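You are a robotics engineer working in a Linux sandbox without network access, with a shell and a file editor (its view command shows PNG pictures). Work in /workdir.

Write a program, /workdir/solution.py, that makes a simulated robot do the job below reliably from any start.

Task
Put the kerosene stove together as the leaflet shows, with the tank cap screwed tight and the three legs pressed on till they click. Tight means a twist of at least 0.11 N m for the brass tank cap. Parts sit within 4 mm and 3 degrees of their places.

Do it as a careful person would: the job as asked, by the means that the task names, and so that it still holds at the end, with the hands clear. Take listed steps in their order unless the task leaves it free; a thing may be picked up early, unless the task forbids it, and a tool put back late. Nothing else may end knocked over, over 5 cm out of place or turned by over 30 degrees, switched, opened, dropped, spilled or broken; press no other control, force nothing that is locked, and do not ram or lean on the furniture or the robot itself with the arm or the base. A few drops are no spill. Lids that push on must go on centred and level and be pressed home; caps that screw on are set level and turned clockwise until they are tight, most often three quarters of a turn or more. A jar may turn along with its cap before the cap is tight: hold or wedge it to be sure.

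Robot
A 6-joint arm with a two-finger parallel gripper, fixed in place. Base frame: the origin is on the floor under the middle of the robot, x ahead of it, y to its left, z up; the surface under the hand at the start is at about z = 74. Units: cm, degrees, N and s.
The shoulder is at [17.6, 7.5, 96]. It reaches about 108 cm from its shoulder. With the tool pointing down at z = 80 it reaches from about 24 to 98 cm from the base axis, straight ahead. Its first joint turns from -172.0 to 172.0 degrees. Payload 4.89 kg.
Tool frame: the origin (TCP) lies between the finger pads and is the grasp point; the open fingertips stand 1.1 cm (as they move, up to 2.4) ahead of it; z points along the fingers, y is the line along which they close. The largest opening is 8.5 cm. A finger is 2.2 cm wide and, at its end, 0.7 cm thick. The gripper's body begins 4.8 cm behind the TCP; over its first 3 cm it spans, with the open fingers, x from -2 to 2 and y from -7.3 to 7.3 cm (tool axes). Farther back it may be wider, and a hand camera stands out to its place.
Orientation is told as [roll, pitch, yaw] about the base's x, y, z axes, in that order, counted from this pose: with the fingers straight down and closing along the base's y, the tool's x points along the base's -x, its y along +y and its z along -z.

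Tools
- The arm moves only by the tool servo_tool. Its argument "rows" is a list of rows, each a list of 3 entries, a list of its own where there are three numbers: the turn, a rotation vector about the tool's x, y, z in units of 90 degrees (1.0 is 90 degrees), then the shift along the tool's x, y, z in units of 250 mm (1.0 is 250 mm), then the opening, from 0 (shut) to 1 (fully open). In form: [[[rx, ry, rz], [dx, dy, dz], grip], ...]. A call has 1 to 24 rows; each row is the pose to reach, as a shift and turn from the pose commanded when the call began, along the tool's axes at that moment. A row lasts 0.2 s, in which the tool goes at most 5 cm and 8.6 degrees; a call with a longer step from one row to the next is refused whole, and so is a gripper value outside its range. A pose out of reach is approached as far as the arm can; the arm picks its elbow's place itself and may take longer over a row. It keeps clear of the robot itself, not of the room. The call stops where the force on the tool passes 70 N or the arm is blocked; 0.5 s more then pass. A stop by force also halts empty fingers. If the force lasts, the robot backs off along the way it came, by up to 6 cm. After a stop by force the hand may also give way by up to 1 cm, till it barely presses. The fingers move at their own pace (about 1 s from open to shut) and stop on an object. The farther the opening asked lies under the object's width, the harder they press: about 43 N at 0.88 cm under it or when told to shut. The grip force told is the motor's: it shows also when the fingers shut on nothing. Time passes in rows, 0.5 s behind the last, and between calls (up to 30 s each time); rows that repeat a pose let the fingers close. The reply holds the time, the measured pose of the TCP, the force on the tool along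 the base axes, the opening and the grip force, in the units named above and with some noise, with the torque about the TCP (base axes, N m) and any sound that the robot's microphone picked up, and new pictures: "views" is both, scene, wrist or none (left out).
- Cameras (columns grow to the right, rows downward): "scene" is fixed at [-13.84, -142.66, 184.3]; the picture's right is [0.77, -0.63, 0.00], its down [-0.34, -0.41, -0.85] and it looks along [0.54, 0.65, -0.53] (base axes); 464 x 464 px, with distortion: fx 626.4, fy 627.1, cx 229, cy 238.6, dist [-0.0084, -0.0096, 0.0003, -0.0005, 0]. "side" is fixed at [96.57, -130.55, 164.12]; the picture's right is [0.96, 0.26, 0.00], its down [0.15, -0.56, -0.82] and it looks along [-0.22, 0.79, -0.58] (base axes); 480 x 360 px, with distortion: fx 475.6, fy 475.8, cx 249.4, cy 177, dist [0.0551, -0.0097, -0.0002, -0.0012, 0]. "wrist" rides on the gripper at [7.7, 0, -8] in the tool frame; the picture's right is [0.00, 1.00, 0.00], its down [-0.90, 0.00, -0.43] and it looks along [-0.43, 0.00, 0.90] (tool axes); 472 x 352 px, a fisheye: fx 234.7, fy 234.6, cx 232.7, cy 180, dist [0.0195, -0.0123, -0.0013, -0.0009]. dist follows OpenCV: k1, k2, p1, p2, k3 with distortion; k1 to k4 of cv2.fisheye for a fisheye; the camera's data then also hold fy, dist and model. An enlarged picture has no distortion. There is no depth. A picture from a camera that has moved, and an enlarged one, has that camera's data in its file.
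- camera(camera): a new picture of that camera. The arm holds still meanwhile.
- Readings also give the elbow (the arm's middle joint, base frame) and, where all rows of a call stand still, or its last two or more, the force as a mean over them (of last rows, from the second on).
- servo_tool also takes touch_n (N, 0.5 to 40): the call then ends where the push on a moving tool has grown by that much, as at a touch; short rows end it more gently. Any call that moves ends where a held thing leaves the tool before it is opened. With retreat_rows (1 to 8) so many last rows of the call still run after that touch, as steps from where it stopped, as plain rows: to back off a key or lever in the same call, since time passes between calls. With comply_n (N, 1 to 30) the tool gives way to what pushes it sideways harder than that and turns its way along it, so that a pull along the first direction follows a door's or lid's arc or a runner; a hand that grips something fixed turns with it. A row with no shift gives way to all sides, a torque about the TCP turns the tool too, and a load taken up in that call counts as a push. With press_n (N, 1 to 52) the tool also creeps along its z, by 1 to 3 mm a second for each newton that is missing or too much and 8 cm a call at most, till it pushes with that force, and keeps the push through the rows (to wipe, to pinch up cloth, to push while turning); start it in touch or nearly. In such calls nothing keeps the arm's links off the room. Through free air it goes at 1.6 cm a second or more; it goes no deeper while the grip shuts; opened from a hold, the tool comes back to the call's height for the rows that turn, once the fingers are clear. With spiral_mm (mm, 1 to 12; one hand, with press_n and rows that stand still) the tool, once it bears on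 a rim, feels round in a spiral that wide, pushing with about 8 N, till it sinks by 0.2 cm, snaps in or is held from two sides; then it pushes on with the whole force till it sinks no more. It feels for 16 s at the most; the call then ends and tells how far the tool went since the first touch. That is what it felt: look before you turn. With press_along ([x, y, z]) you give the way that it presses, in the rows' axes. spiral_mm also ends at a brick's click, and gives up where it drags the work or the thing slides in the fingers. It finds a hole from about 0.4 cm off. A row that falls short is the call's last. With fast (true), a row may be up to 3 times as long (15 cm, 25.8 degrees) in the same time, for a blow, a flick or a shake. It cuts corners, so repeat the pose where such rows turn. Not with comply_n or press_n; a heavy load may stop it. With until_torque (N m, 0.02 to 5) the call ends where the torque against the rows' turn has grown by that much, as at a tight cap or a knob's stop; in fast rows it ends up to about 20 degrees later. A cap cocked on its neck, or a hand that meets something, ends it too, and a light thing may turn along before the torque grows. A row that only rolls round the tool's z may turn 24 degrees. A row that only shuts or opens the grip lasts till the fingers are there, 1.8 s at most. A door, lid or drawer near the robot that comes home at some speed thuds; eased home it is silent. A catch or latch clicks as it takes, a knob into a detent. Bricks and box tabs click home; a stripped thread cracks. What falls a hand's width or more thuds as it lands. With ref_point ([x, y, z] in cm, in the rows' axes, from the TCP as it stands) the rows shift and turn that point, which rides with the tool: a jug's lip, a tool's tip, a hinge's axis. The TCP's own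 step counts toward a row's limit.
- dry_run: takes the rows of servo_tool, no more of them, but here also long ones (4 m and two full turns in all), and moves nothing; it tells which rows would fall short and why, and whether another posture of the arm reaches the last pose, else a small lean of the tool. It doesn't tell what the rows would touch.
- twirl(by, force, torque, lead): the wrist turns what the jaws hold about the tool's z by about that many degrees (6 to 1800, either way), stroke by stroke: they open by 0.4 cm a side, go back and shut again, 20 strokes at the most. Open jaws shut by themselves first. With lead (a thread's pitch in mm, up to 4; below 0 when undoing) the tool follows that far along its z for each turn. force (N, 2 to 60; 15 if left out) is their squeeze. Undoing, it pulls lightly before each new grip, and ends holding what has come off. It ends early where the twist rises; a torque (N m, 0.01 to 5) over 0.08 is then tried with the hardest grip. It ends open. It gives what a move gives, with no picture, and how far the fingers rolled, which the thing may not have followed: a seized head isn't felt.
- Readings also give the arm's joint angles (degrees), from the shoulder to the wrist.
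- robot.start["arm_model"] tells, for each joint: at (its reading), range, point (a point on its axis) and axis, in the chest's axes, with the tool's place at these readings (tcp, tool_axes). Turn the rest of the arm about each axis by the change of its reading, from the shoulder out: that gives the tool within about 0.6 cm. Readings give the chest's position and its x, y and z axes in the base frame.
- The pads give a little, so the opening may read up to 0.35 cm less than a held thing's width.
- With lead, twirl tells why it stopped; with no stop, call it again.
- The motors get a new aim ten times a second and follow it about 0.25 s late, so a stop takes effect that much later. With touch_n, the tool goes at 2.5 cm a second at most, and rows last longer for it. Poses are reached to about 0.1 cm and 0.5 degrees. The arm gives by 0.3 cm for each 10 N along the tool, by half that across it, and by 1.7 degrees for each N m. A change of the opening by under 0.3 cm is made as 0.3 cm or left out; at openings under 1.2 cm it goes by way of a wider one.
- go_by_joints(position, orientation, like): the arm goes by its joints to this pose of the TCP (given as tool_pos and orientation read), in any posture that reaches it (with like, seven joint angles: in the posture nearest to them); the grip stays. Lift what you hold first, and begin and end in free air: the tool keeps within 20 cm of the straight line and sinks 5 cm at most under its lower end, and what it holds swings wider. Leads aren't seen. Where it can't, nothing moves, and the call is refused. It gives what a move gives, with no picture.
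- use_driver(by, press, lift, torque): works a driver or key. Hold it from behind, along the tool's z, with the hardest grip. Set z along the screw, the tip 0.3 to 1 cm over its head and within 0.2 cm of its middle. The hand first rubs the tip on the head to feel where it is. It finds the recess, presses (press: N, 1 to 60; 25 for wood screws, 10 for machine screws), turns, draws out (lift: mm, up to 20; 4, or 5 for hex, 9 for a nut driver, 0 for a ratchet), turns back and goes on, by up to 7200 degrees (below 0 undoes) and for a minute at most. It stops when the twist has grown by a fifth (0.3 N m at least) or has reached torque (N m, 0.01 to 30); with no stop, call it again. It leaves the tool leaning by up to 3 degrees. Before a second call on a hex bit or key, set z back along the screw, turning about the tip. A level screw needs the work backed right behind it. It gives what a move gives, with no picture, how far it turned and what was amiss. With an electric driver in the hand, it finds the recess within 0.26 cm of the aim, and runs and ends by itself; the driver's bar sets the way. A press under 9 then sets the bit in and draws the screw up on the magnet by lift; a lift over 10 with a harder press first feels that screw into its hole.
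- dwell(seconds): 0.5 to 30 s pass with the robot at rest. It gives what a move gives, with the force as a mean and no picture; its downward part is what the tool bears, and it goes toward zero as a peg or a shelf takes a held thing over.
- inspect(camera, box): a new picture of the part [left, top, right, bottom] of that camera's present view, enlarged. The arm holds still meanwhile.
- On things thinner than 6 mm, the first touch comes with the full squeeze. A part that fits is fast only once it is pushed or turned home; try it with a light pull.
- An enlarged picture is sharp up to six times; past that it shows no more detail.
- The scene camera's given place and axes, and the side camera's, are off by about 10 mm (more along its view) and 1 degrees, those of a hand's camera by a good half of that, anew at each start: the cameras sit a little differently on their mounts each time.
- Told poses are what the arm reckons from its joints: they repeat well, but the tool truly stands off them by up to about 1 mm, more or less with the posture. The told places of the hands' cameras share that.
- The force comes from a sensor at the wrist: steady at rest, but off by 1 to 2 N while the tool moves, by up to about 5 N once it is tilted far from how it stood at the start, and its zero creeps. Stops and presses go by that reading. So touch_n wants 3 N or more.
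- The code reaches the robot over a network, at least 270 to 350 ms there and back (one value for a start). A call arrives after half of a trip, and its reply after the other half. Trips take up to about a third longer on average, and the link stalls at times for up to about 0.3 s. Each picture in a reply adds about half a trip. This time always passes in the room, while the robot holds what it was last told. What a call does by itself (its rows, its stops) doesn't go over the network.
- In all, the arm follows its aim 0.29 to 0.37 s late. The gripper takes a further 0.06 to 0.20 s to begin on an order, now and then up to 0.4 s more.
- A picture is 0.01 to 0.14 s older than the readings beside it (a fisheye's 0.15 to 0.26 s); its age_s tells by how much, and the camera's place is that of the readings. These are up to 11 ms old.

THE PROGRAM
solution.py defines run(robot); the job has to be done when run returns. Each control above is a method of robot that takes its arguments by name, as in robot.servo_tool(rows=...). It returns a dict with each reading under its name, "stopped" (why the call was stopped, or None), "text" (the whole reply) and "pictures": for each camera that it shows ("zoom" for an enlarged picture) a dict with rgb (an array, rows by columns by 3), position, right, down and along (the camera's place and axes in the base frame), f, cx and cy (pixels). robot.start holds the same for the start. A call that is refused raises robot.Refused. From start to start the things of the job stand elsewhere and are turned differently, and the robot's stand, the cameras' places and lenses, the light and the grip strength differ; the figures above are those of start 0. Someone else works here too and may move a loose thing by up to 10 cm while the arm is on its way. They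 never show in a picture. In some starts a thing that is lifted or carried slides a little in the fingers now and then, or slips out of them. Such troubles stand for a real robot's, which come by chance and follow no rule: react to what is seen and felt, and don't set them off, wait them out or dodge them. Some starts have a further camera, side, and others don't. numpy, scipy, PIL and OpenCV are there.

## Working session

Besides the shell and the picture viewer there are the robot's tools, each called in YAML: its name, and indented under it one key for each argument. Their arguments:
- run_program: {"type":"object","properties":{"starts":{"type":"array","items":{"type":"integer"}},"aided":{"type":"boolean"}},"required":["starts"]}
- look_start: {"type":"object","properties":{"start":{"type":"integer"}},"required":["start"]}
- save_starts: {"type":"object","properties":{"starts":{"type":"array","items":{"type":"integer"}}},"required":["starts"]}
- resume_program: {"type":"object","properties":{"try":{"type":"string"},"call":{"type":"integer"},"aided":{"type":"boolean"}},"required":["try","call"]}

Start 0 reads:
time: 0.0
tool_pos: [44.55, -35.09, 102.5]
orientation: [0.0, 0.0, 0.0]
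contact_force: [0.0, 0.0, 0.0]
wrist_torque: [0.0, 0.0, 0.0]
opening: 8.51
finger_force: 0.1
joint angles: [-57.2, 4.0, 0.0, 103.3, 107.3, 90.0, -57.3]
elbow: [8.2, -2.1, 138.41]
chest position: [-0.01, 0.01, 96.01]
chest axes: [[1.0, 0.0, 0.0], [0.0, 1.0, 0.0], [0.0, 0.0, 1.0]]
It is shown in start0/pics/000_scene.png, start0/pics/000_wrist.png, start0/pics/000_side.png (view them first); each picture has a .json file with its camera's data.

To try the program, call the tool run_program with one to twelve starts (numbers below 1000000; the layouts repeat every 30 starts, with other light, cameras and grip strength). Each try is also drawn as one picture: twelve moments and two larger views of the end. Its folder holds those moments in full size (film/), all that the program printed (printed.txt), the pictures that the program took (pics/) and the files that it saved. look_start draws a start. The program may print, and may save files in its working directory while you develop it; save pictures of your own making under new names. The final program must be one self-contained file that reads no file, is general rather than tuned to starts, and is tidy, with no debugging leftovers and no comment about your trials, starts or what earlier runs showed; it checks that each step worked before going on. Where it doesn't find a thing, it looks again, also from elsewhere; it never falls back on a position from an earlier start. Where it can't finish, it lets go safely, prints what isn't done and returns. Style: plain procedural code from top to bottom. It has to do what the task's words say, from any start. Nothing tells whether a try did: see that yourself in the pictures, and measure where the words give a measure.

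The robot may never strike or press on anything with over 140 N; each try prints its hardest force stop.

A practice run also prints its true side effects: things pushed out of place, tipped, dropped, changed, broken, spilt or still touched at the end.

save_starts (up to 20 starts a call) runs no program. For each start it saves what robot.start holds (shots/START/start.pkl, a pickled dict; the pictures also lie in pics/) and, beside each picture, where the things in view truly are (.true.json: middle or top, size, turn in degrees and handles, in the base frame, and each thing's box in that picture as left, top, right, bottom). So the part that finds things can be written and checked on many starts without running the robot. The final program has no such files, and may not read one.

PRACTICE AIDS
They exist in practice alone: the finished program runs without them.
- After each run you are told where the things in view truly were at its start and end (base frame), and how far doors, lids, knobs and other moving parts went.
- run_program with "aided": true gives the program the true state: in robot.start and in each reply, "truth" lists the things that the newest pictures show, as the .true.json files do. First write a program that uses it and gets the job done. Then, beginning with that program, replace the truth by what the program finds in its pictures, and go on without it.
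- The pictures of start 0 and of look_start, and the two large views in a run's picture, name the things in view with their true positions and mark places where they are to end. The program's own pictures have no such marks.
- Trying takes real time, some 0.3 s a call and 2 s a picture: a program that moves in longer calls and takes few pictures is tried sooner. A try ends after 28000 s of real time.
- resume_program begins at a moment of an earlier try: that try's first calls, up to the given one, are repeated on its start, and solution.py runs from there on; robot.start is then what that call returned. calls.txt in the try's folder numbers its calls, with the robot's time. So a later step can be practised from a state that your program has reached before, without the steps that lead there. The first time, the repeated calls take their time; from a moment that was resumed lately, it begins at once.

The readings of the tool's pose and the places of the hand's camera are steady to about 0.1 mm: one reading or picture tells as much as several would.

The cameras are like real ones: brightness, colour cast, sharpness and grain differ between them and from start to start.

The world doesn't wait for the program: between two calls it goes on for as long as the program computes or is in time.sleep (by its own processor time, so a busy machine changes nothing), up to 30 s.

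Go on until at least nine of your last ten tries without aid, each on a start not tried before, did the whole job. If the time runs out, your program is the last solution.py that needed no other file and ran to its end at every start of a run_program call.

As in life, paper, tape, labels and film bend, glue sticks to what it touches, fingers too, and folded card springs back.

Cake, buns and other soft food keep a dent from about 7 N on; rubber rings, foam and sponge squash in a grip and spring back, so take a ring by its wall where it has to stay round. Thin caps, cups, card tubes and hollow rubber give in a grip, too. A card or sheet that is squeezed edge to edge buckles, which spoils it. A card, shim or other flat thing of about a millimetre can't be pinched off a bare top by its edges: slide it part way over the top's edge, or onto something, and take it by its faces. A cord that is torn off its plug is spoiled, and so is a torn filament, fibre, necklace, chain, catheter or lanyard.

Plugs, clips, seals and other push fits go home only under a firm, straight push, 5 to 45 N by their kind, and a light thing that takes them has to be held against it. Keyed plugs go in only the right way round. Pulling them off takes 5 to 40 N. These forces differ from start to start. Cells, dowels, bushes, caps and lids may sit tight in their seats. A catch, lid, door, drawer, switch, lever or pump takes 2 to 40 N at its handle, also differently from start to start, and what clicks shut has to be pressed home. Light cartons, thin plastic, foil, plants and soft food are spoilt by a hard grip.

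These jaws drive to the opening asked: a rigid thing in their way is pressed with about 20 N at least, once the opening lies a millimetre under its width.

```bash
cd /workdir; ls -laR . | head -50; cat start0/pics/*.json; nproc; free -g; python3 -V; pip list 2>/dev/null
```

```text
.:
total 16
drwxr-xr-x  4 agent agent 4096 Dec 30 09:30 .
drwxr-xr-x 22 root  root  4096 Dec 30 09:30 ..
drwxr-xr-x  2 agent agent 4096 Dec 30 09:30 pics
drwxr-xr-x  3 agent agent 4096 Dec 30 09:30 start0

./pics:
total 8
drwxr-xr-x 2 agent agent 4096 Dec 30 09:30 .
drwxr-xr-x 4 agent agent 4096 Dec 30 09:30 ..

./start0:
total 12
drwxr-xr-x 3 agent agent 4096 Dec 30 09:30 .
drwxr-xr-x 4 agent agent 4096 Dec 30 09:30 ..
drwxr-xr-x 2 agent agent 4096 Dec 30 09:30 pics

./start0/pics:
total 808
drwxr-xr-x 2 agent agent   4096 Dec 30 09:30 .
drwxr-xr-x 3 agent agent   4096 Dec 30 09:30 ..
-rw-r--r-- 1 agent agent    277 Jan  1  1970 000_scene.json
-rw-r--r-- 1 agent agent 312466 Jan  1  1970 000_scene.png
-rw-r--r-- 1 agent agent    276 Jan  1  1970 000_side.json
-rw-r--r-- 1 agent agent 261304 Jan  1  1970 000_side.png
-rw-r--r-- 1 agent agent    272 Jan  1  1970 000_wrist.json
-rw-r--r-- 1 agent agent 227386 Jan  1  1970 000_wrist.png
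{"position": [-13.84, -142.66, 184.3], "right": [0.7731, -0.6343, 0.0], "down": [-0.338, -0.4119, -0.8462], "along": [0.5367, 0.6542, -0.5328], "f": 626.4, "cx": 229.0, "cy": 238.6, "fy": 627.1, "dist": [-0.0084, -0.0096, 0.0003, -0.0005, 0], "model": "radial", "age_s": 0.072}{"position": [96.57, -130.55, 164.12], "right": [0.9644, 0.2643, 0.0], "down": [0.1529, -0.558, -0.8157], "along": [-0.2156, 0.7867, -0.5785], "f": 475.6, "cx": 249.4, "cy": 177.0, "fy": 475.8, "dist": [0.0551, -0.0097, -0.0002, -0.0012, 0], "model": "radial", "age_s": 0.117}{"position": [36.87, -35.14, 110.46], "right": [-0.0006, 1.0, 0.0002], "down": [0.9027, 0.0004, 0.4302], "along": [0.4302, 0.0003, -0.9027], "f": 234.7, "cx": 232.7, "cy": 180.0, "fy": 234.6, "dist": [0.0195, -0.0123, -0.0013, -0.0009], "model": "fisheye", "age_s": 0.226}2
               total        used        free      shared  buff/cache   available
Mem:               3           0           3           0           0           3
Swap:              0           0           0
Python 3.13.15
```

View /workdir/start0/pics/000_scene.png

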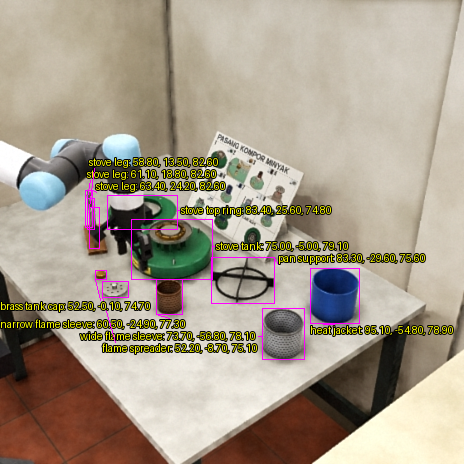

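View /workdir/start0/pics/000_wrist.png

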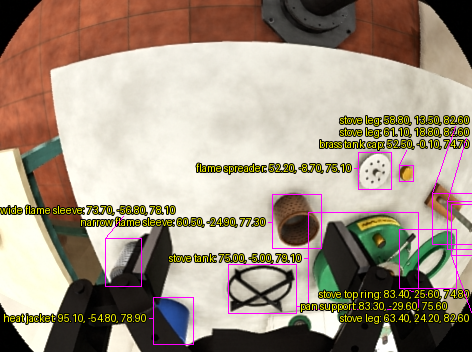

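View /workdir/start0/pics/000_side.png

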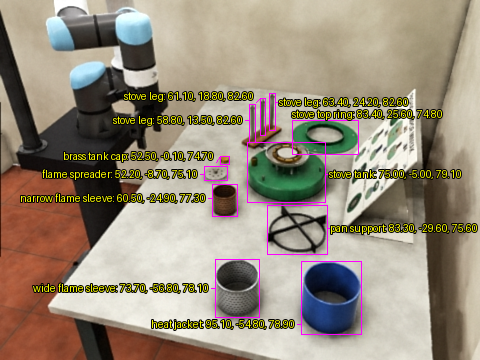

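save_starts:
  starts: [0,1,2,3,4,5,6,7,8,9,10,11,12,13,14,15,16,17,18,19]

```text
shots/0: start.pkl, pics/000_scene.true.json, pics/000_wrist.true.json, pics/000_side.true.json
shots/1: start.pkl, pics/000_scene.true.json, pics/000_wrist.true.json, pics/000_side.true.json
shots/2: start.pkl, pics/000_scene.true.json, pics/000_wrist.true.json, pics/000_side.true.json
shots/3: start.pkl, pics/000_scene.true.json, pics/000_wrist.true.json, pics/000_side.true.json
shots/4: start.pkl, pics/000_scene.true.json, pics/000_wrist.true.json, pics/000_side.true.json
shots/5: start.pkl, pics/000_scene.true.json, pics/000_wrist.true.json, pics/000_side.true.json
shots/6: start.pkl, pics/000_scene.true.json, pics/000_wrist.true.json, pics/000_side.true.json
shots/7: start.pkl, pics/000_scene.true.json, pics/000_wrist.true.json, pics/000_side.true.json
shots/8: start.pkl, pics/000_scene.true.json, pics/000_wrist.true.json, pics/000_side.true.json
shots/9: start.pkl, pics/000_scene.true.json, pics/000_wrist.true.json, pics/000_side.true.json
shots/10: start.pkl, pics/000_scene.true.json, pics/000_wrist.true.json, pics/000_side.true.json
shots/11: start.pkl, pics/000_scene.true.json, pics/000_wrist.true.json, pics/000_side.true.json
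shots/12: start.pkl, pics/000_scene.true.json, pics/000_wrist.true.json, pics/000_side.true.json
shots/13: start.pkl, pics/000_scene.true.json, pics/000_wrist.true.json, pics/000_side.true.json
shots/14: start.pkl, pics/000_scene.true.json, pics/000_wrist.true.json, pics/000_side.true.json
shots/15: start.pkl, pics/000_scene.true.json, pics/000_wrist.true.json, pics/000_side.true.json
shots/16: start.pkl, pics/000_scene.true.json, pics/000_wrist.true.json, pics/000_side.true.json
shots/17: start.pkl, pics/000_scene.true.json, pics/000_wrist.true.json, pics/000_side.true.json
shots/18: start.pkl, pics/000_scene.true.json, pics/000_wrist.true.json, pics/000_side.true.json
shots/19: start.pkl, pics/000_scene.true.json, pics/000_wrist.true.json, pics/000_side.true.json
```

```bash
cd /workdir; ls -R shots | head -40; cat shots/0/pics/*.true.json; python3 -c "
import pickle
d=pickle.load(open('shots/0/start.pkl','rb'))
for k,v in d.items():
    if k!='pictures': print(k,v)
for k,v in d['pictures'].items():
    print(k,{a:(b if a!='rgb' else b.shape) for a,b in v.items()})
"; python3 -c "import cv2,scipy,numpy,PIL;print(cv2.__version__,scipy.__version__,numpy.__version__,PIL.__version__)"; python3 -c "import matplotlib"
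```

```text
shots:
0
1
10
11
12
13
14
15
16
17
18
19
2
3
4
5
6
7
8
9

shots/0:
pics
start.pkl

shots/0/pics:
000_scene.json
000_scene.png
000_scene.true.json
000_side.json
000_side.png
000_side.true.json
000_wrist.json
000_wrist.png
000_wrist.true.json

shots/1:
pics
start.pkl
{"time_s": 0.0, "things": [{"name": "stove tank", "centre": [75.0, -5.0, 79.1], "size": [25.0, 25.0, 10.2], "yaw": -90.0, "tilt": 0, "foot_top_z": [74.0, 84.2], "box": [131, 219, 212, 279]}, {"name": "narrow flame sleeve", "centre": [60.5, -24.9, 77.3], "size": [7.2, 7.2, 6.6], "yaw": -99.0, "tilt": 0, "foot_top_z": [74.0, 80.6], "box": [156, 279, 182, 314]}, {"name": "wide flame sleeve", "centre": [73.7, -56.8, 78.1], "size": [10.2, 10.2, 8.2], "yaw": 2.0, "tilt": 0, "foot_top_z": [74.0, 82.2], "box": [262, 308, 304, 359]}, {"name": "heat jacket", "centre": [95.1, -54.8, 78.9], "size": [12.6, 12.6, 9.8], "yaw": 40.0, "tilt": 0, "foot_top_z": [74.0, 83.8], "box": [310, 268, 359, 323]}, {"name": "flame spreader", "centre": [52.2, -8.7, 75.1], "size": [7.4, 7.4, 2.2], "yaw": -94.0, "tilt": 0, "foot_top_z": [74.0, 76.2], "box": [102, 281, 128, 297]}, {"name": "stove top ring", "centre": [83.4, 25.6, 74.8], "size": [24.4, 24.4, 1.7], "yaw": -71.0, "tilt": 0, "foot_top_z": [74.0, 75.7], "box": [107, 195, 177, 229]}, {"name": "pan support", "centre": [83.3, -29.6, 75.6], "size": [18.8, 18.8, 3.2], "yaw": -50.0, "tilt": 0, "foot_top_z": [74.0, 77.2], "box": [211, 257, 274, 303]}, {"name": "brass tank cap", "centre": [52.5, -0.1, 74.7], "size": [2.9, 2.9, 1.5], "yaw": 138.0, "tilt": 0, "foot_top_z": [74.0, 75.5], "box": [95, 270, 106, 279]}, {"name": "stove leg", "centre": [63.4, 24.2, 82.6], "size": [1.9, 1.9, 14.4], "yaw": -113.0, "tilt": 0, "foot_top_z": [75.4, 89.8], "box": [85, 190, 92, 227]}, {"name":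 "stove leg", "centre": [61.1, 18.8, 82.6], "size": [1.9, 1.9, 14.4], "yaw": -113.0, "tilt": 0, "foot_top_z": [75.4, 89.8], "box": [87, 198, 94, 229]}, {"name": "stove leg", "centre": [58.8, 13.5, 82.6], "size": [1.9, 1.9, 14.4], "yaw": -113.0, "tilt": 0, "foot_top_z": [75.4, 89.8], "box": [89, 207, 99, 248]}]}{"time_s": 0.0, "things": [{"name": "stove tank", "centre": [75.0, -5.0, 79.1], "size": [25.0, 25.0, 10.2], "yaw": -90.0, "tilt": 0, "foot_top_z": [74.0, 84.2], "box": [247, 142, 325, 202]}, {"name": "narrow flame sleeve", "centre": [60.5, -24.9, 77.3], "size": [7.2, 7.2, 6.6], "yaw": -99.0, "tilt": 0, "foot_top_z": [74.0, 80.6], "box": [212, 184, 237, 216]}, {"name": "wide flame sleeve", "centre": [73.7, -56.8, 78.1], "size": [10.2, 10.2, 8.2], "yaw": 2.0, "tilt": 0, "foot_top_z": [74.0, 82.2], "box": [215, 259, 259, 317]}, {"name": "heat jacket", "centre": [95.1, -54.8, 78.9], "size": [12.6, 12.6, 9.8], "yaw": 40.0, "tilt": 0, "foot_top_z": [74.0, 83.8], "box": [301, 261, 361, 334]}, {"name": "flame spreader", "centre": [52.2, -8.7, 75.1], "size": [7.4, 7.4, 2.2], "yaw": -94.0, "tilt": 0, "foot_top_z": [74.0, 76.2], "box": [204, 166, 227, 180]}, {"name": "stove top ring", "centre": [83.4, 25.6, 74.8], "size": [24.4, 24.4, 1.7], "yaw": -71.0, "tilt": 0, "foot_top_z": [74.0, 75.7], "box": [292, 120, 358, 154]}, {"name": "pan support", "centre": [83.3, -29.6, 75.6], "size": [18.8, 18.8, 3.2], "yaw": -50.0, "tilt": 0, "foot_top_z": [74.0, 77.2], "box": [267, 205, 327, 254]}, {"name": "brass tank cap", "centre": [52.5, -0.1, 74.7], "size": [2.9, 2.9, 1.5], "yaw": 138.0, "tilt": 0, "foot_top_z": [74.0, 75.5], "box": [220, 156, 229, 164]}, {"name": "stove leg", "centre": [63.4, 24.2, 82.6], "size": [1.9, 1.9, 14.4], "yaw": -113.0, "tilt": 0, "foot_top_z": [75.4, 89.8],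 "box": [269, 93, 275, 130]}, {"name": "stove leg", "centre": [61.1, 18.8, 82.6], "size": [1.9, 1.9, 14.4], "yaw": -113.0, "tilt": 0, "foot_top_z": [75.4, 89.8], "box": [260, 98, 265, 135]}, {"name": "stove leg", "centre": [58.8, 13.5, 82.6], "size": [1.9, 1.9, 14.4], "yaw": -113.0, "tilt": 0, "foot_top_z": [75.4, 89.8], "box": [249, 104, 255, 142]}]}{"time_s": 0.0, "things": [{"name": "stove tank", "centre": [75.0, -5.0, 79.1], "size": [25.0, 25.0, 10.2], "yaw": -90.0, "tilt": 0, "foot_top_z": [74.0, 84.2], "box": [308, 212, 418, 309]}, {"name": "narrow flame sleeve", "centre": [60.5, -24.9, 77.3], "size": [7.2, 7.2, 6.6], "yaw": -99.0, "tilt": 0, "foot_top_z": [74.0, 80.6], "box": [272, 194, 321, 248]}, {"name": "wide flame sleeve", "centre": [73.7, -56.8, 78.1], "size": [10.2, 10.2, 8.2], "yaw": 2.0, "tilt": 0, "foot_top_z": [74.0, 82.2], "box": [105, 238, 141, 286]}, {"name": "heat jacket", "centre": [95.1, -54.8, 78.9], "size": [12.6, 12.6, 9.8], "yaw": 40.0, "tilt": 0, "foot_top_z": [74.0, 83.8], "box": [153, 297, 193, 344]}, {"name": "flame spreader", "centre": [52.2, -8.7, 75.1], "size": [7.4, 7.4, 2.2], "yaw": -94.0, "tilt": 0, "foot_top_z": [74.0, 76.2], "box": [358, 152, 391, 189]}, {"name": "stove top ring", "centre": [83.4, 25.6, 74.8], "size": [24.4, 24.4, 1.7], "yaw": -71.0, "tilt": 0, "foot_top_z": [74.0, 75.7], "box": [399, 229, 456, 288]}, {"name": "pan support", "centre": [83.3, -29.6, 75.6], "size": [18.8, 18.8, 3.2], "yaw": -50.0, "tilt": 0, "foot_top_z": [74.0, 77.2], "box": [228, 264, 296, 313]}, {"name": "brass tank cap", "centre": [52.5, -0.1, 74.7], "size": [2.9, 2.9, 1.5], "yaw": 138.0, "tilt": 0, "foot_top_z": [74.0, 75.5], "box": [399, 165, 413, 181]}, {"name": "stove leg", "centre": [63.4, 24.2, 82.6], "size": [1.9, 1.9, 14.4], "yaw": -113.0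, "tilt": 0, "foot_top_z": [75.4, 89.8], "box": [451, 204, 491, 255]}, {"name": "stove leg", "centre": [61.1, 18.8, 82.6], "size": [1.9, 1.9, 14.4], "yaw": -113.0, "tilt": 0, "foot_top_z": [75.4, 89.8], "box": [447, 201, 485, 249]}, {"name": "stove leg", "centre": [58.8, 13.5, 82.6], "size": [1.9, 1.9, 14.4], "yaw": -113.0, "tilt": 0, "foot_top_z": [75.4, 89.8], "box": [432, 193, 479, 244]}]}stopped None
text time: 0.0
tool_pos: [44.55, -35.09, 102.5]
orientation: [0.0, 0.0, 0.0]
contact_force: [0.0, 0.0, 0.0]
wrist_torque: [0.0, 0.0, 0.0]
opening: 8.51
finger_force: 0.1
joint angles: [-57.2, 4.0, 0.0, 103.3, 107.3, 90.0, -57.3]
elbow: [8.2, -2.1, 138.41]
chest position: [-0.01, 0.01, 96.01]
chest axes: [[1.0, 0.0, 0.0], [0.0, 1.0, 0.0], [0.0, 0.0, 1.0]]
time 0.0
tool_pos [44.55, -35.09, 102.5]
orientation [0.0, 0.0, 0.0]
contact_force [0.0, 0.0, 0.0]
wrist_torque [0.0, 0.0, 0.0]
opening 8.51
finger_force 0.1
joint angles [-57.2, 4.0, 0.0, 103.3, 107.3, 90.0, -57.3]
elbow [8.2, -2.1, 138.41]
chest position [-0.01, 0.01, 96.01]
chest axes [[1.0, 0.0, 0.0], [0.0, 1.0, 0.0], [0.0, 0.0, 1.0]]
arm_model {'at': [-57.21, 3.98, 0.0, 103.35, 107.31, 90.0, -57.25], 'range': [[-170.0, 170.0], [-95.0, 112.0], [0.0, 0.0], [2.0, 164.0], [-66.0, 273.0], [-170.0, 170.0], [-175.0, 175.0]], 'point': [[6.0, 0.0, 0.0], [17.6, 7.47, 0.0], [17.6, 7.47, 0.0], [8.19, -2.1, 42.4], [28.45, -33.56, 30.72], [39.13, -26.68, 30.72], [44.54, -35.09, 20.72]], 'axis': [[0.0, 0.0, 1.0], [0.8406, 0.5416, 0.0], [0.0, 0.0, 0.0], [0.8406, 0.5416, 0.0], [-0.8406, -0.5416, 0.0], [-0.5416, 0.8407, 0.0004], [-0.0002, 0.0004, -1.0]], 'slides': [False, False, False, False, False, False, False], 'tcp': [44.54, -35.08, 6.51], 'tool_axes': [[-1.0, -0.0008, 0.0002], [-0.0008, 1.0, 0.0004], [-0.0002, 0.0004, -1.0]]}
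scene {'position': array([ -13.84, -142.66,  184.3 ]), 'right': array([ 0.7731, -0.6343,  0.    ]), 'down': array([-0.338 , -0.4119, -0.8462]), 'along': array([ 0.5367,  0.6542, -0.5328]), 'f': 626.4, 'cx': 229.0, 'cy': 238.6, 'fy': 627.1, 'dist': array([-0.0084, -0.0096,  0.0003, -0.0005,  0.    ]), 'model': 'radial', 'age_s': 0.072, 'rgb': (464, 464, 3)}
wrist {'position': array([ 36.87, -35.14, 110.46]), 'right': array([-6.e-04,  1.e+00,  2.e-04]), 'down': array([9.027e-01, 4.000e-04, 4.302e-01]), 'along': array([ 4.302e-01,  3.000e-04, -9.027e-01]), 'f': 234.7, 'cx': 232.7, 'cy': 180.0, 'fy': 234.6, 'dist': array([ 0.0195, -0.0123, -0.0013, -0.0009]), 'model': 'fisheye', 'age_s': 0.226, 'rgb': (352, 472, 3)}
side {'position': array([  96.57, -130.55,  164.12]), 'right': array([0.9644, 0.2643, 0.    ]), 'down': array([ 0.1529, -0.558 , -0.8157]), 'along': array([-0.2156,  0.7867, -0.5785]), 'f': 475.6, 'cx': 249.4, 'cy': 177.0, 'fy': 475.8, 'dist': array([ 0.0551, -0.0097, -0.0002, -0.0012,  0.    ]), 'model': 'radial', 'age_s': 0.117, 'rgb': (360, 480, 3)}
4.12.0 1.16.1 2.3.5 12.3.0Traceback (most recent call last):
  File "<string>", line 1, in <module>
    import matplotlib
ModuleNotFoundError: No module named 'matplotlib'
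```

save_starts:
  starts: [20,21,22,23,24,25,26,27,28,29]

```text
shots/20: start.pkl, pics/000_scene.true.json, pics/000_wrist.true.json, pics/000_side.true.json
shots/21: start.pkl, pics/000_scene.true.json, pics/000_wrist.true.json, pics/000_side.true.json
shots/22: start.pkl, pics/000_scene.true.json, pics/000_wrist.true.json, pics/000_side.true.json
shots/23: start.pkl, pics/000_scene.true.json, pics/000_wrist.true.json, pics/000_side.true.json
shots/24: start.pkl, pics/000_scene.true.json, pics/000_wrist.true.json, pics/000_side.true.json
shots/25: start.pkl, pics/000_scene.true.json, pics/000_wrist.true.json, pics/000_side.true.json
shots/26: start.pkl, pics/000_scene.true.json, pics/000_wrist.true.json, pics/000_side.true.json
shots/27: start.pkl, pics/000_scene.true.json, pics/000_wrist.true.json, pics/000_side.true.json
shots/28: start.pkl, pics/000_scene.true.json, pics/000_wrist.true.json, pics/000_side.true.json
shots/29: start.pkl, pics/000_scene.true.json, pics/000_wrist.true.json, pics/000_side.true.json
```

```bash
cd /workdir; mkdir -p dev; cat > dev/summ.py <<'E'
import json,pickle,glob,numpy as np,cv2
for s in range(30):
    d=pickle.load(open(f'shots/{s}/start.pkl','rb'))
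    th={}
    for f in sorted(glob.glob(f'shots/{s}/pics/*.true.json')):
        for t in json.load(open(f))['things']:
            th[(t['name'],tuple(t['centre']))]=t
    print(s,d['tool_pos'],d['orientation'],list(d['pictures']),d['pictures']['scene']['position'],d['chest position'],d['joint angles'])
    if s<30:
      for k,t in th.items(): print('    ',t['name'],t['centre'],t['size'],t['yaw'],t['foot_top_z'])
E
python3 dev/summ.py > dev/summ.txt; grep -v '^ ' dev/summ.txt; head -60 dev/summ.txt
```

```text
0 [44.55, -35.09, 102.5] [0.0, 0.0, 0.0] ['scene', 'wrist', 'side'] [ -13.84 -142.66  184.3 ] [-0.01, 0.01, 96.01] [-57.2, 4.0, 0.0, 103.3, 107.3, 90.0, -57.3]
1 [42.91, -18.35, 105.0] [0.1, 0.1, 0.0] ['scene', 'wrist', 'side'] [ 41.44  55.98 177.35] [0.01, 0.0, 96.0] [-45.4, -12.6, 0.0, 114.8, 102.0, 90.0, -45.4]
2 [44.47, -2.93, 99.99] [-0.1, 0.0, 0.1] ['scene', 'wrist', 'side'] [ 26.94 -84.08 162.74] [0.0, 0.0, 96.0] [-24.6, -14.7, 0.0, 124.0, 109.2, 90.1, -24.7]
3 [56.01, 3.94, 101.5] [0.1, -0.1, -0.2] ['scene', 'wrist', 'side'] [  19.44 -114.28  162.18] [-0.0, -0.03, 96.03] [-11.0, 1.7, 0.0, 107.3, 109.1, 89.9, -10.8]
4 [46.49, 24.26, 103.06] [0.0, 0.0, 0.1] ['scene', 'wrist', 'side'] [  -5.89 -108.8   219.5 ] [0.01, -0.0, 96.02] [14.5, -3.1, 0.0, 109.7, 106.6, 90.0, 14.4]
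5 [61.18, -5.78, 107.67] [0.0, 0.0, 0.0] ['scene', 'wrist', 'side'] [ 33.35  48.16 182.41] [0.0, -0.01, 96.0] [-19.9, 7.0, 0.0, 92.3, 99.3, 90.0, -20.0]
6 [54.85, -11.61, 109.09] [0.0, 0.0, 0.0] ['scene', 'wrist', 'side'] [  6.65  39.82 176.52] [0.01, -0.02, 95.99] [-28.8, -0.7, 0.0, 98.2, 97.6, 90.0, -28.8]
7 [28.09, -46.56, 107.15] [-0.1, 0.0, 0.0] ['scene', 'wrist', 'side'] [  31.2  -101.29  156.08] [-0.01, -0.01, 96.0] [-79.7, 1.6, 0.0, 98.9, 100.6, 90.0, -79.6]
8 [56.27, -12.35, 107.62] [0.0, 0.0, 0.0] ['scene', 'wrist', 'side'] [ 14.77  56.12 151.81] [-0.02, -0.0, 96.0] [-28.8, 1.8, 0.0, 97.9, 99.8, 90.0, -28.8]
9 [53.58, 1.66, 108.3] [0.0, 0.0, 0.0] ['scene', 'wrist', 'side'] [ 11.32 -94.4  186.11] [0.02, -0.01, 96.0] [-14.4, -4.2, 0.0, 102.8, 98.7, 89.9, -14.3]
10 [39.9, 33.18, 106.6] [0.0, 0.2, -0.1] ['scene', 'wrist', 'side'] [  6.18 -72.58 150.17] [-0.02, 0.01, 96.0] [28.0, -3.9, 0.0, 105.1, 101.0, 90.0, 28.1]
11 [51.57, -24.3, 107.67] [-0.1, 0.0, 0.0] ['scene', 'wrist', 'side'] [ 14.91  46.01 169.64] [0.02, 0.0, 95.99] [-43.1, 1.7, 0.0, 98.0, 99.8, 90.1, -43.1]
12 [52.64, 20.77, 102.22] [0.0, 0.0, 0.0] ['scene', 'wrist', 'side'] [ 33.94 -70.75 162.78] [0.0, 0.02, 96.0] [8.8, 2.6, 0.0, 105.3, 107.9, 90.0, 8.8]
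13 [54.71, 12.2, 106.19] [-0.2, 0.2, 0.0] ['scene', 'wrist', 'side'] [ 26.25 -83.87 164.2 ] [-0.01, 0.0, 96.01] [-1.3, 0.2, 0.0, 101.7, 101.7, 90.2, -1.3]
14 [45.55, 24.19, 106.43] [0.0, 0.0, 0.0] ['scene', 'wrist', 'side'] [ 21.53 -95.73 196.41] [-0.02, -0.01, 96.0] [14.7, -5.5, 0.0, 106.8, 101.3, 90.0, 14.7]
15 [55.96, 3.25, 106.84] [-0.1, 0.0, 0.0] ['scene', 'wrist', 'side'] [ 17.15 -57.71 163.41] [-0.0, -0.01, 95.99] [-11.8, -0.3, 0.0, 101.3, 101.0, 90.1, -11.7]
16 [53.53, 18.14, 110.16] [0.0, 0.0, 0.0] ['scene', 'wrist', 'side'] [  5.49 -70.24 148.97] [0.0, 0.0, 96.0] [5.6, 0.2, 0.0, 95.9, 96.0, 90.0, 5.6]
17 [55.66, 6.13, 102.77] [0.0, 0.1, 0.0] ['scene', 'wrist', 'side'] [ 37.3  -82.5  147.81] [-0.0, -0.0, 96.01] [-8.5, 1.0, 0.0, 106.0, 107.0, 90.0, -8.5]
18 [38.0, -42.24, 108.11] [0.0, 0.0, 0.0] ['scene', 'wrist', 'side'] [ 13.78  53.75 204.55] [-0.0, -0.0, 96.0] [-67.5, 3.4, 0.0, 95.6, 99.0, 90.0, -67.5]
19 [54.74, 0.16, 101.36] [0.0, 0.0, 0.0] ['scene', 'wrist', 'side'] [  21.79 -119.51  173.95] [0.01, -0.0, 96.0] [-15.8, -0.2, 0.0, 109.4, 109.2, 90.0, -15.8]
20 [38.89, -23.99, 104.49] [-0.1, 0.0, 0.0] ['scene', 'wrist', 'side'] [ 15.63  84.97 191.8 ] [0.0, -0.01, 96.0] [-55.3, -13.4, 0.0, 116.1, 102.8, 90.0, -55.3]
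21 [52.38, -13.73, 109.86] [0.0, 0.0, 0.0] ['scene', 'wrist', 'side'] [ 14.61  60.23 170.02] [0.0, -0.0, 96.01] [-32.6, -3.3, 0.0, 99.7, 96.3, 90.0, -32.6]
22 [62.16, 6.33, 106.76] [0.0, 0.0, 0.0] ['scene', 'wrist', 'side'] [ 28.87 -87.08 159.58] [-0.01, 0.01, 95.99] [-7.3, 8.6, 0.0, 91.7, 100.3, 90.0, -7.3]
23 [56.33, -7.15, 103.1] [0.0, 0.0, 0.0] ['scene', 'wrist', 'side'] [ 29.79  56.19 172.96] [-0.01, -0.0, 96.0] [-23.4, 2.0, 0.0, 104.6, 106.6, 90.0, -23.4]
24 [51.75, -2.42, 100.59] [-0.1, -0.1, 0.0] ['scene', 'wrist', 'side'] [   2.71 -117.67  182.86] [0.0, 0.01, 96.02] [-20.0, -4.0, 0.0, 114.3, 110.4, 90.1, -20.0]
25 [55.75, 5.83, 103.32] [0.0, 0.0, 0.0] ['scene', 'wrist', 'side'] [  6.01  65.17 156.85] [-0.0, 0.01, 95.99] [-8.8, 0.8, 0.0, 105.4, 106.3, 90.0, -8.8]
26 [42.67, -37.66, 100.14] [0.0, 0.0, 0.0] ['scene', 'wrist', 'side'] [  7.39  71.01 197.88] [-0.01, -0.02, 96.0] [-60.5, 5.7, 0.0, 105.2, 110.8, 90.0, -60.5]
27 [55.98, 2.93, 102.48] [0.0, 0.0, 0.0] ['scene', 'wrist', 'side'] [ 11.51 -89.87 193.87] [-0.01, -0.01, 95.99] [-12.2, 1.2, 0.0, 106.4, 107.6, 90.0, -12.1]
28 [51.01, -11.94, 107.82] [0.0, 0.0, 0.0] ['scene', 'wrist', 'side'] [ 24.15 -86.53 162.66] [-0.0, -0.01, 96.01] [-31.6, -5.6, 0.0, 104.8, 99.3, 90.0, -31.6]
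29 [47.57, 20.18, 105.65] [0.0, 0.0, 0.0] ['scene', 'wrist', 'side'] [ -3.29 -93.2  185.13] [-0.02, 0.01, 96.01] [9.0, -5.5, 0.0, 107.9, 102.5, 90.0, 9.0]
0 [44.55, -35.09, 102.5] [0.0, 0.0, 0.0] ['scene', 'wrist', 'side'] [ -13.84 -142.66  184.3 ] [-0.01, 0.01, 96.01] [-57.2, 4.0, 0.0, 103.3, 107.3, 90.0, -57.3]
     stove tank [75.0, -5.0, 79.1] [25.0, 25.0, 10.2] -90.0 [74.0, 84.2]
     narrow flame sleeve [60.5, -24.9, 77.3] [7.2, 7.2, 6.6] -99.0 [74.0, 80.6]
     wide flame sleeve [73.7, -56.8, 78.1] [10.2, 10.2, 8.2] 2.0 [74.0, 82.2]
     heat jacket [95.1, -54.8, 78.9] [12.6, 12.6, 9.8] 40.0 [74.0, 83.8]
     flame spreader [52.2, -8.7, 75.1] [7.4, 7.4, 2.2] -94.0 [74.0, 76.2]
     stove top ring [83.4, 25.6, 74.8] [24.4, 24.4, 1.7] -71.0 [74.0, 75.7]
     pan support [83.3, -29.6, 75.6] [18.8, 18.8, 3.2] -50.0 [74.0, 77.2]
     brass tank cap [52.5, -0.1, 74.7] [2.9, 2.9, 1.5] 138.0 [74.0, 75.5]
     stove leg [63.4, 24.2, 82.6] [1.9, 1.9, 14.4] -113.0 [75.4, 89.8]
     stove leg [61.1, 18.8, 82.6] [1.9, 1.9, 14.4] -113.0 [75.4, 89.8]
     stove leg [58.8, 13.5, 82.6] [1.9, 1.9, 14.4] -113.0 [75.4, 89.8]
1 [42.91, -18.35, 105.0] [0.1, 0.1, 0.0] ['scene', 'wrist', 'side'] [ 41.44  55.98 177.35] [0.01, 0.0, 96.0] [-45.4, -12.6, 0.0, 114.8, 102.0, 90.0, -45.4]
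     stove tank [70.0, 0.0, 79.1] [25.0, 25.0, 10.2] -90.0 [74.0, 84.2]
     narrow flame sleeve [54.9, -31.5, 77.3] [7.2, 7.2, 6.6] -87.0 [74.0, 80.6]
     wide flame sleeve [50.2, -45.7, 78.1] [10.2, 10.2, 8.2] 128.0 [74.0, 82.2]
     heat jacket [80.6, -49.4, 78.9] [12.6, 12.6, 9.8] 155.0 [74.0, 83.8]
     flame spreader [48.6, -11.5, 75.1] [7.4, 7.4, 2.2] -52.0 [74.0, 76.2]
     stove top ring [77.2, 31.3, 74.8] [24.4, 24.4, 1.7] -76.0 [74.0, 75.7]
     pan support [79.0, -23.5, 75.6] [18.8, 18.8, 3.2] -45.0 [74.0, 77.2]
     brass tank cap [55.2, 46.4, 74.7] [2.9, 2.9, 1.5] 81.0 [74.0, 75.5]
     stove leg [52.9, 29.8, 82.6] [1.9, 1.9, 14.4] -93.0 [75.4, 89.8]
     stove leg [52.6, 24.0, 82.6] [1.9, 1.9, 14.4] -93.0 [75.4, 89.8]
     stove leg [52.2, 18.2, 82.6] [1.9, 1.9, 14.4] -93.0 [75.4, 89.8]
2 [44.47, -2.93, 99.99] [-0.1, 0.0, 0.1] ['scene', 'wrist', 'side'] [ 26.94 -84.08 162.74] [0.0, 0.0, 96.0] [-24.6, -14.7, 0.0, 124.0, 109.2, 90.1, -24.7]
     stove tank [75.0, -15.0, 79.1] [25.0, 25.0, 10.2] -90.0 [74.0, 84.2]
     narrow flame sleeve [55.9, -38.9, 77.3] [7.2, 7.2, 6.6] -143.0 [74.0, 80.6]
     wide flame sleeve [70.3, -59.4, 78.1] [10.2, 10.2, 8.2] 152.0 [74.0, 82.2]
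     heat jacket [92.0, -64.2, 78.9] [12.6, 12.6, 9.8] 176.0 [74.0, 83.8]
     flame spreader [53.0, -15.5, 75.1] [7.4, 7.4, 2.2] 10.0 [74.0, 76.2]
     stove top ring [82.6, 16.3, 74.8] [24.4, 24.4, 1.7] -75.0 [74.0, 75.7]
     pan support [79.9, -37.9, 75.6] [18.8, 18.8, 3.2] -67.0 [74.0, 77.2]
     brass tank cap [55.7, 13.7, 74.7] [2.9, 2.9, 1.5] -110.0 [74.0, 75.5]
     stove leg [63.9, 16.7, 82.6] [1.9, 1.9, 14.4] -88.0 [75.4, 89.8]
     stove leg [64.1, 10.9, 82.6] [1.9, 1.9, 14.4] -88.0 [75.4, 89.8]
     stove leg [64.3, 5.1, 82.6] [1.9, 1.9, 14.4] -88.0 [75.4, 89.8]
     peg board [64.1, 10.9, 75.4] [17.0, 6.0, 2.8] -88.0 [74.0, 76.8]
3 [56.01, 3.94, 101.5] [0.1, -0.1, -0.2] ['scene', 'wrist', 'side'] [  19.44 -114.28  162.18] [-0.0, -0.03, 96.03] [-11.0, 1.7, 0.0, 107.3, 109.1, 89.9, -10.8]
     stove tank [75.0, 0.0, 79.1] [25.0, 25.0, 10.2] -90.0 [74.0, 84.2]
     narrow flame sleeve [66.5, -28.4, 77.3] [7.2, 7.2, 6.6] -87.0 [74.0, 80.6]
     wide flame sleeve [55.4, -45.2, 78.1] [10.2, 10.2, 8.2] 29.0 [74.0, 82.2]
     heat jacket [83.6, -47.3, 78.9] [12.6, 12.6, 9.8] 173.0 [74.0, 83.8]
     flame spreader [47.0, -13.7, 75.1] [7.4, 7.4, 2.2] 148.0 [74.0, 76.2]
     stove top ring [84.3, 32.1, 74.8] [24.4, 24.4, 1.7] -83.0 [74.0, 75.7]
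     pan support [83.2, -25.5, 75.6] [18.8, 18.8, 3.2] 100.0 [74.0, 77.2]
     brass tank cap [61.2, 41.6, 74.7] [2.9, 2.9, 1.5] -48.0 [74.0, 75.5]
     stove leg [52.0, 28.2, 82.6] [1.9, 1.9, 14.4] -73.0 [75.4, 89.8]
     stove leg [53.7, 22.6, 82.6] [1.9, 1.9, 14.4] -73.0 [75.4, 89.8]
     stove leg [55.4, 17.1, 82.6] [1.9, 1.9, 14.4] -73.0 [75.4, 89.8]
     peg board [53.7, 22.6, 75.4] [17.0, 6.0, 2.8] -73.0 [74.0, 76.8]
4 [46.49, 24.26, 103.06] [0.0, 0.0, 0.1] ['scene', 'wrist', 'side'] [  -5.89 -108.8   219.5 ] [0.01, -0.0, 96.02] [14.5, -3.1, 0.0, 109.7, 106.6, 90.0, 14.4]
     stove tank [70.0, -5.0, 79.1] [25.0, 25.0, 10.2] -90.0 [74.0, 84.2]
     narrow flame sleeve [54.6, -31.6, 77.3] [7.2, 7.2, 6.6] -8.0 [74.0, 80.6]
     wide flame sleeve [62.0, -53.9, 78.1] [10.2, 10.2, 8.2] -160.0 [74.0, 82.2]
     heat jacket [79.1, -51.6, 78.9] [12.6, 12.6, 9.8] -108.0 [74.0, 83.8]
     flame spreader [45.8, -4.7, 75.1] [7.4, 7.4, 2.2] 34.0 [74.0, 76.2]
     stove top ring [80.7, 27.3, 74.8] [24.4, 24.4, 1.7] -80.0 [74.0, 75.7]
     pan support [79.0, -28.5, 75.6] [18.8, 18.8, 3.2] -45.0 [74.0, 77.2]
     brass tank cap [52.2, 46.0, 74.7] [2.9, 2.9, 1.5] 73.0 [74.0, 75.5]
     stove leg [59.1, 25.3, 82.6] [1.9, 1.9, 14.4] -93.0 [75.4, 89.8]
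```

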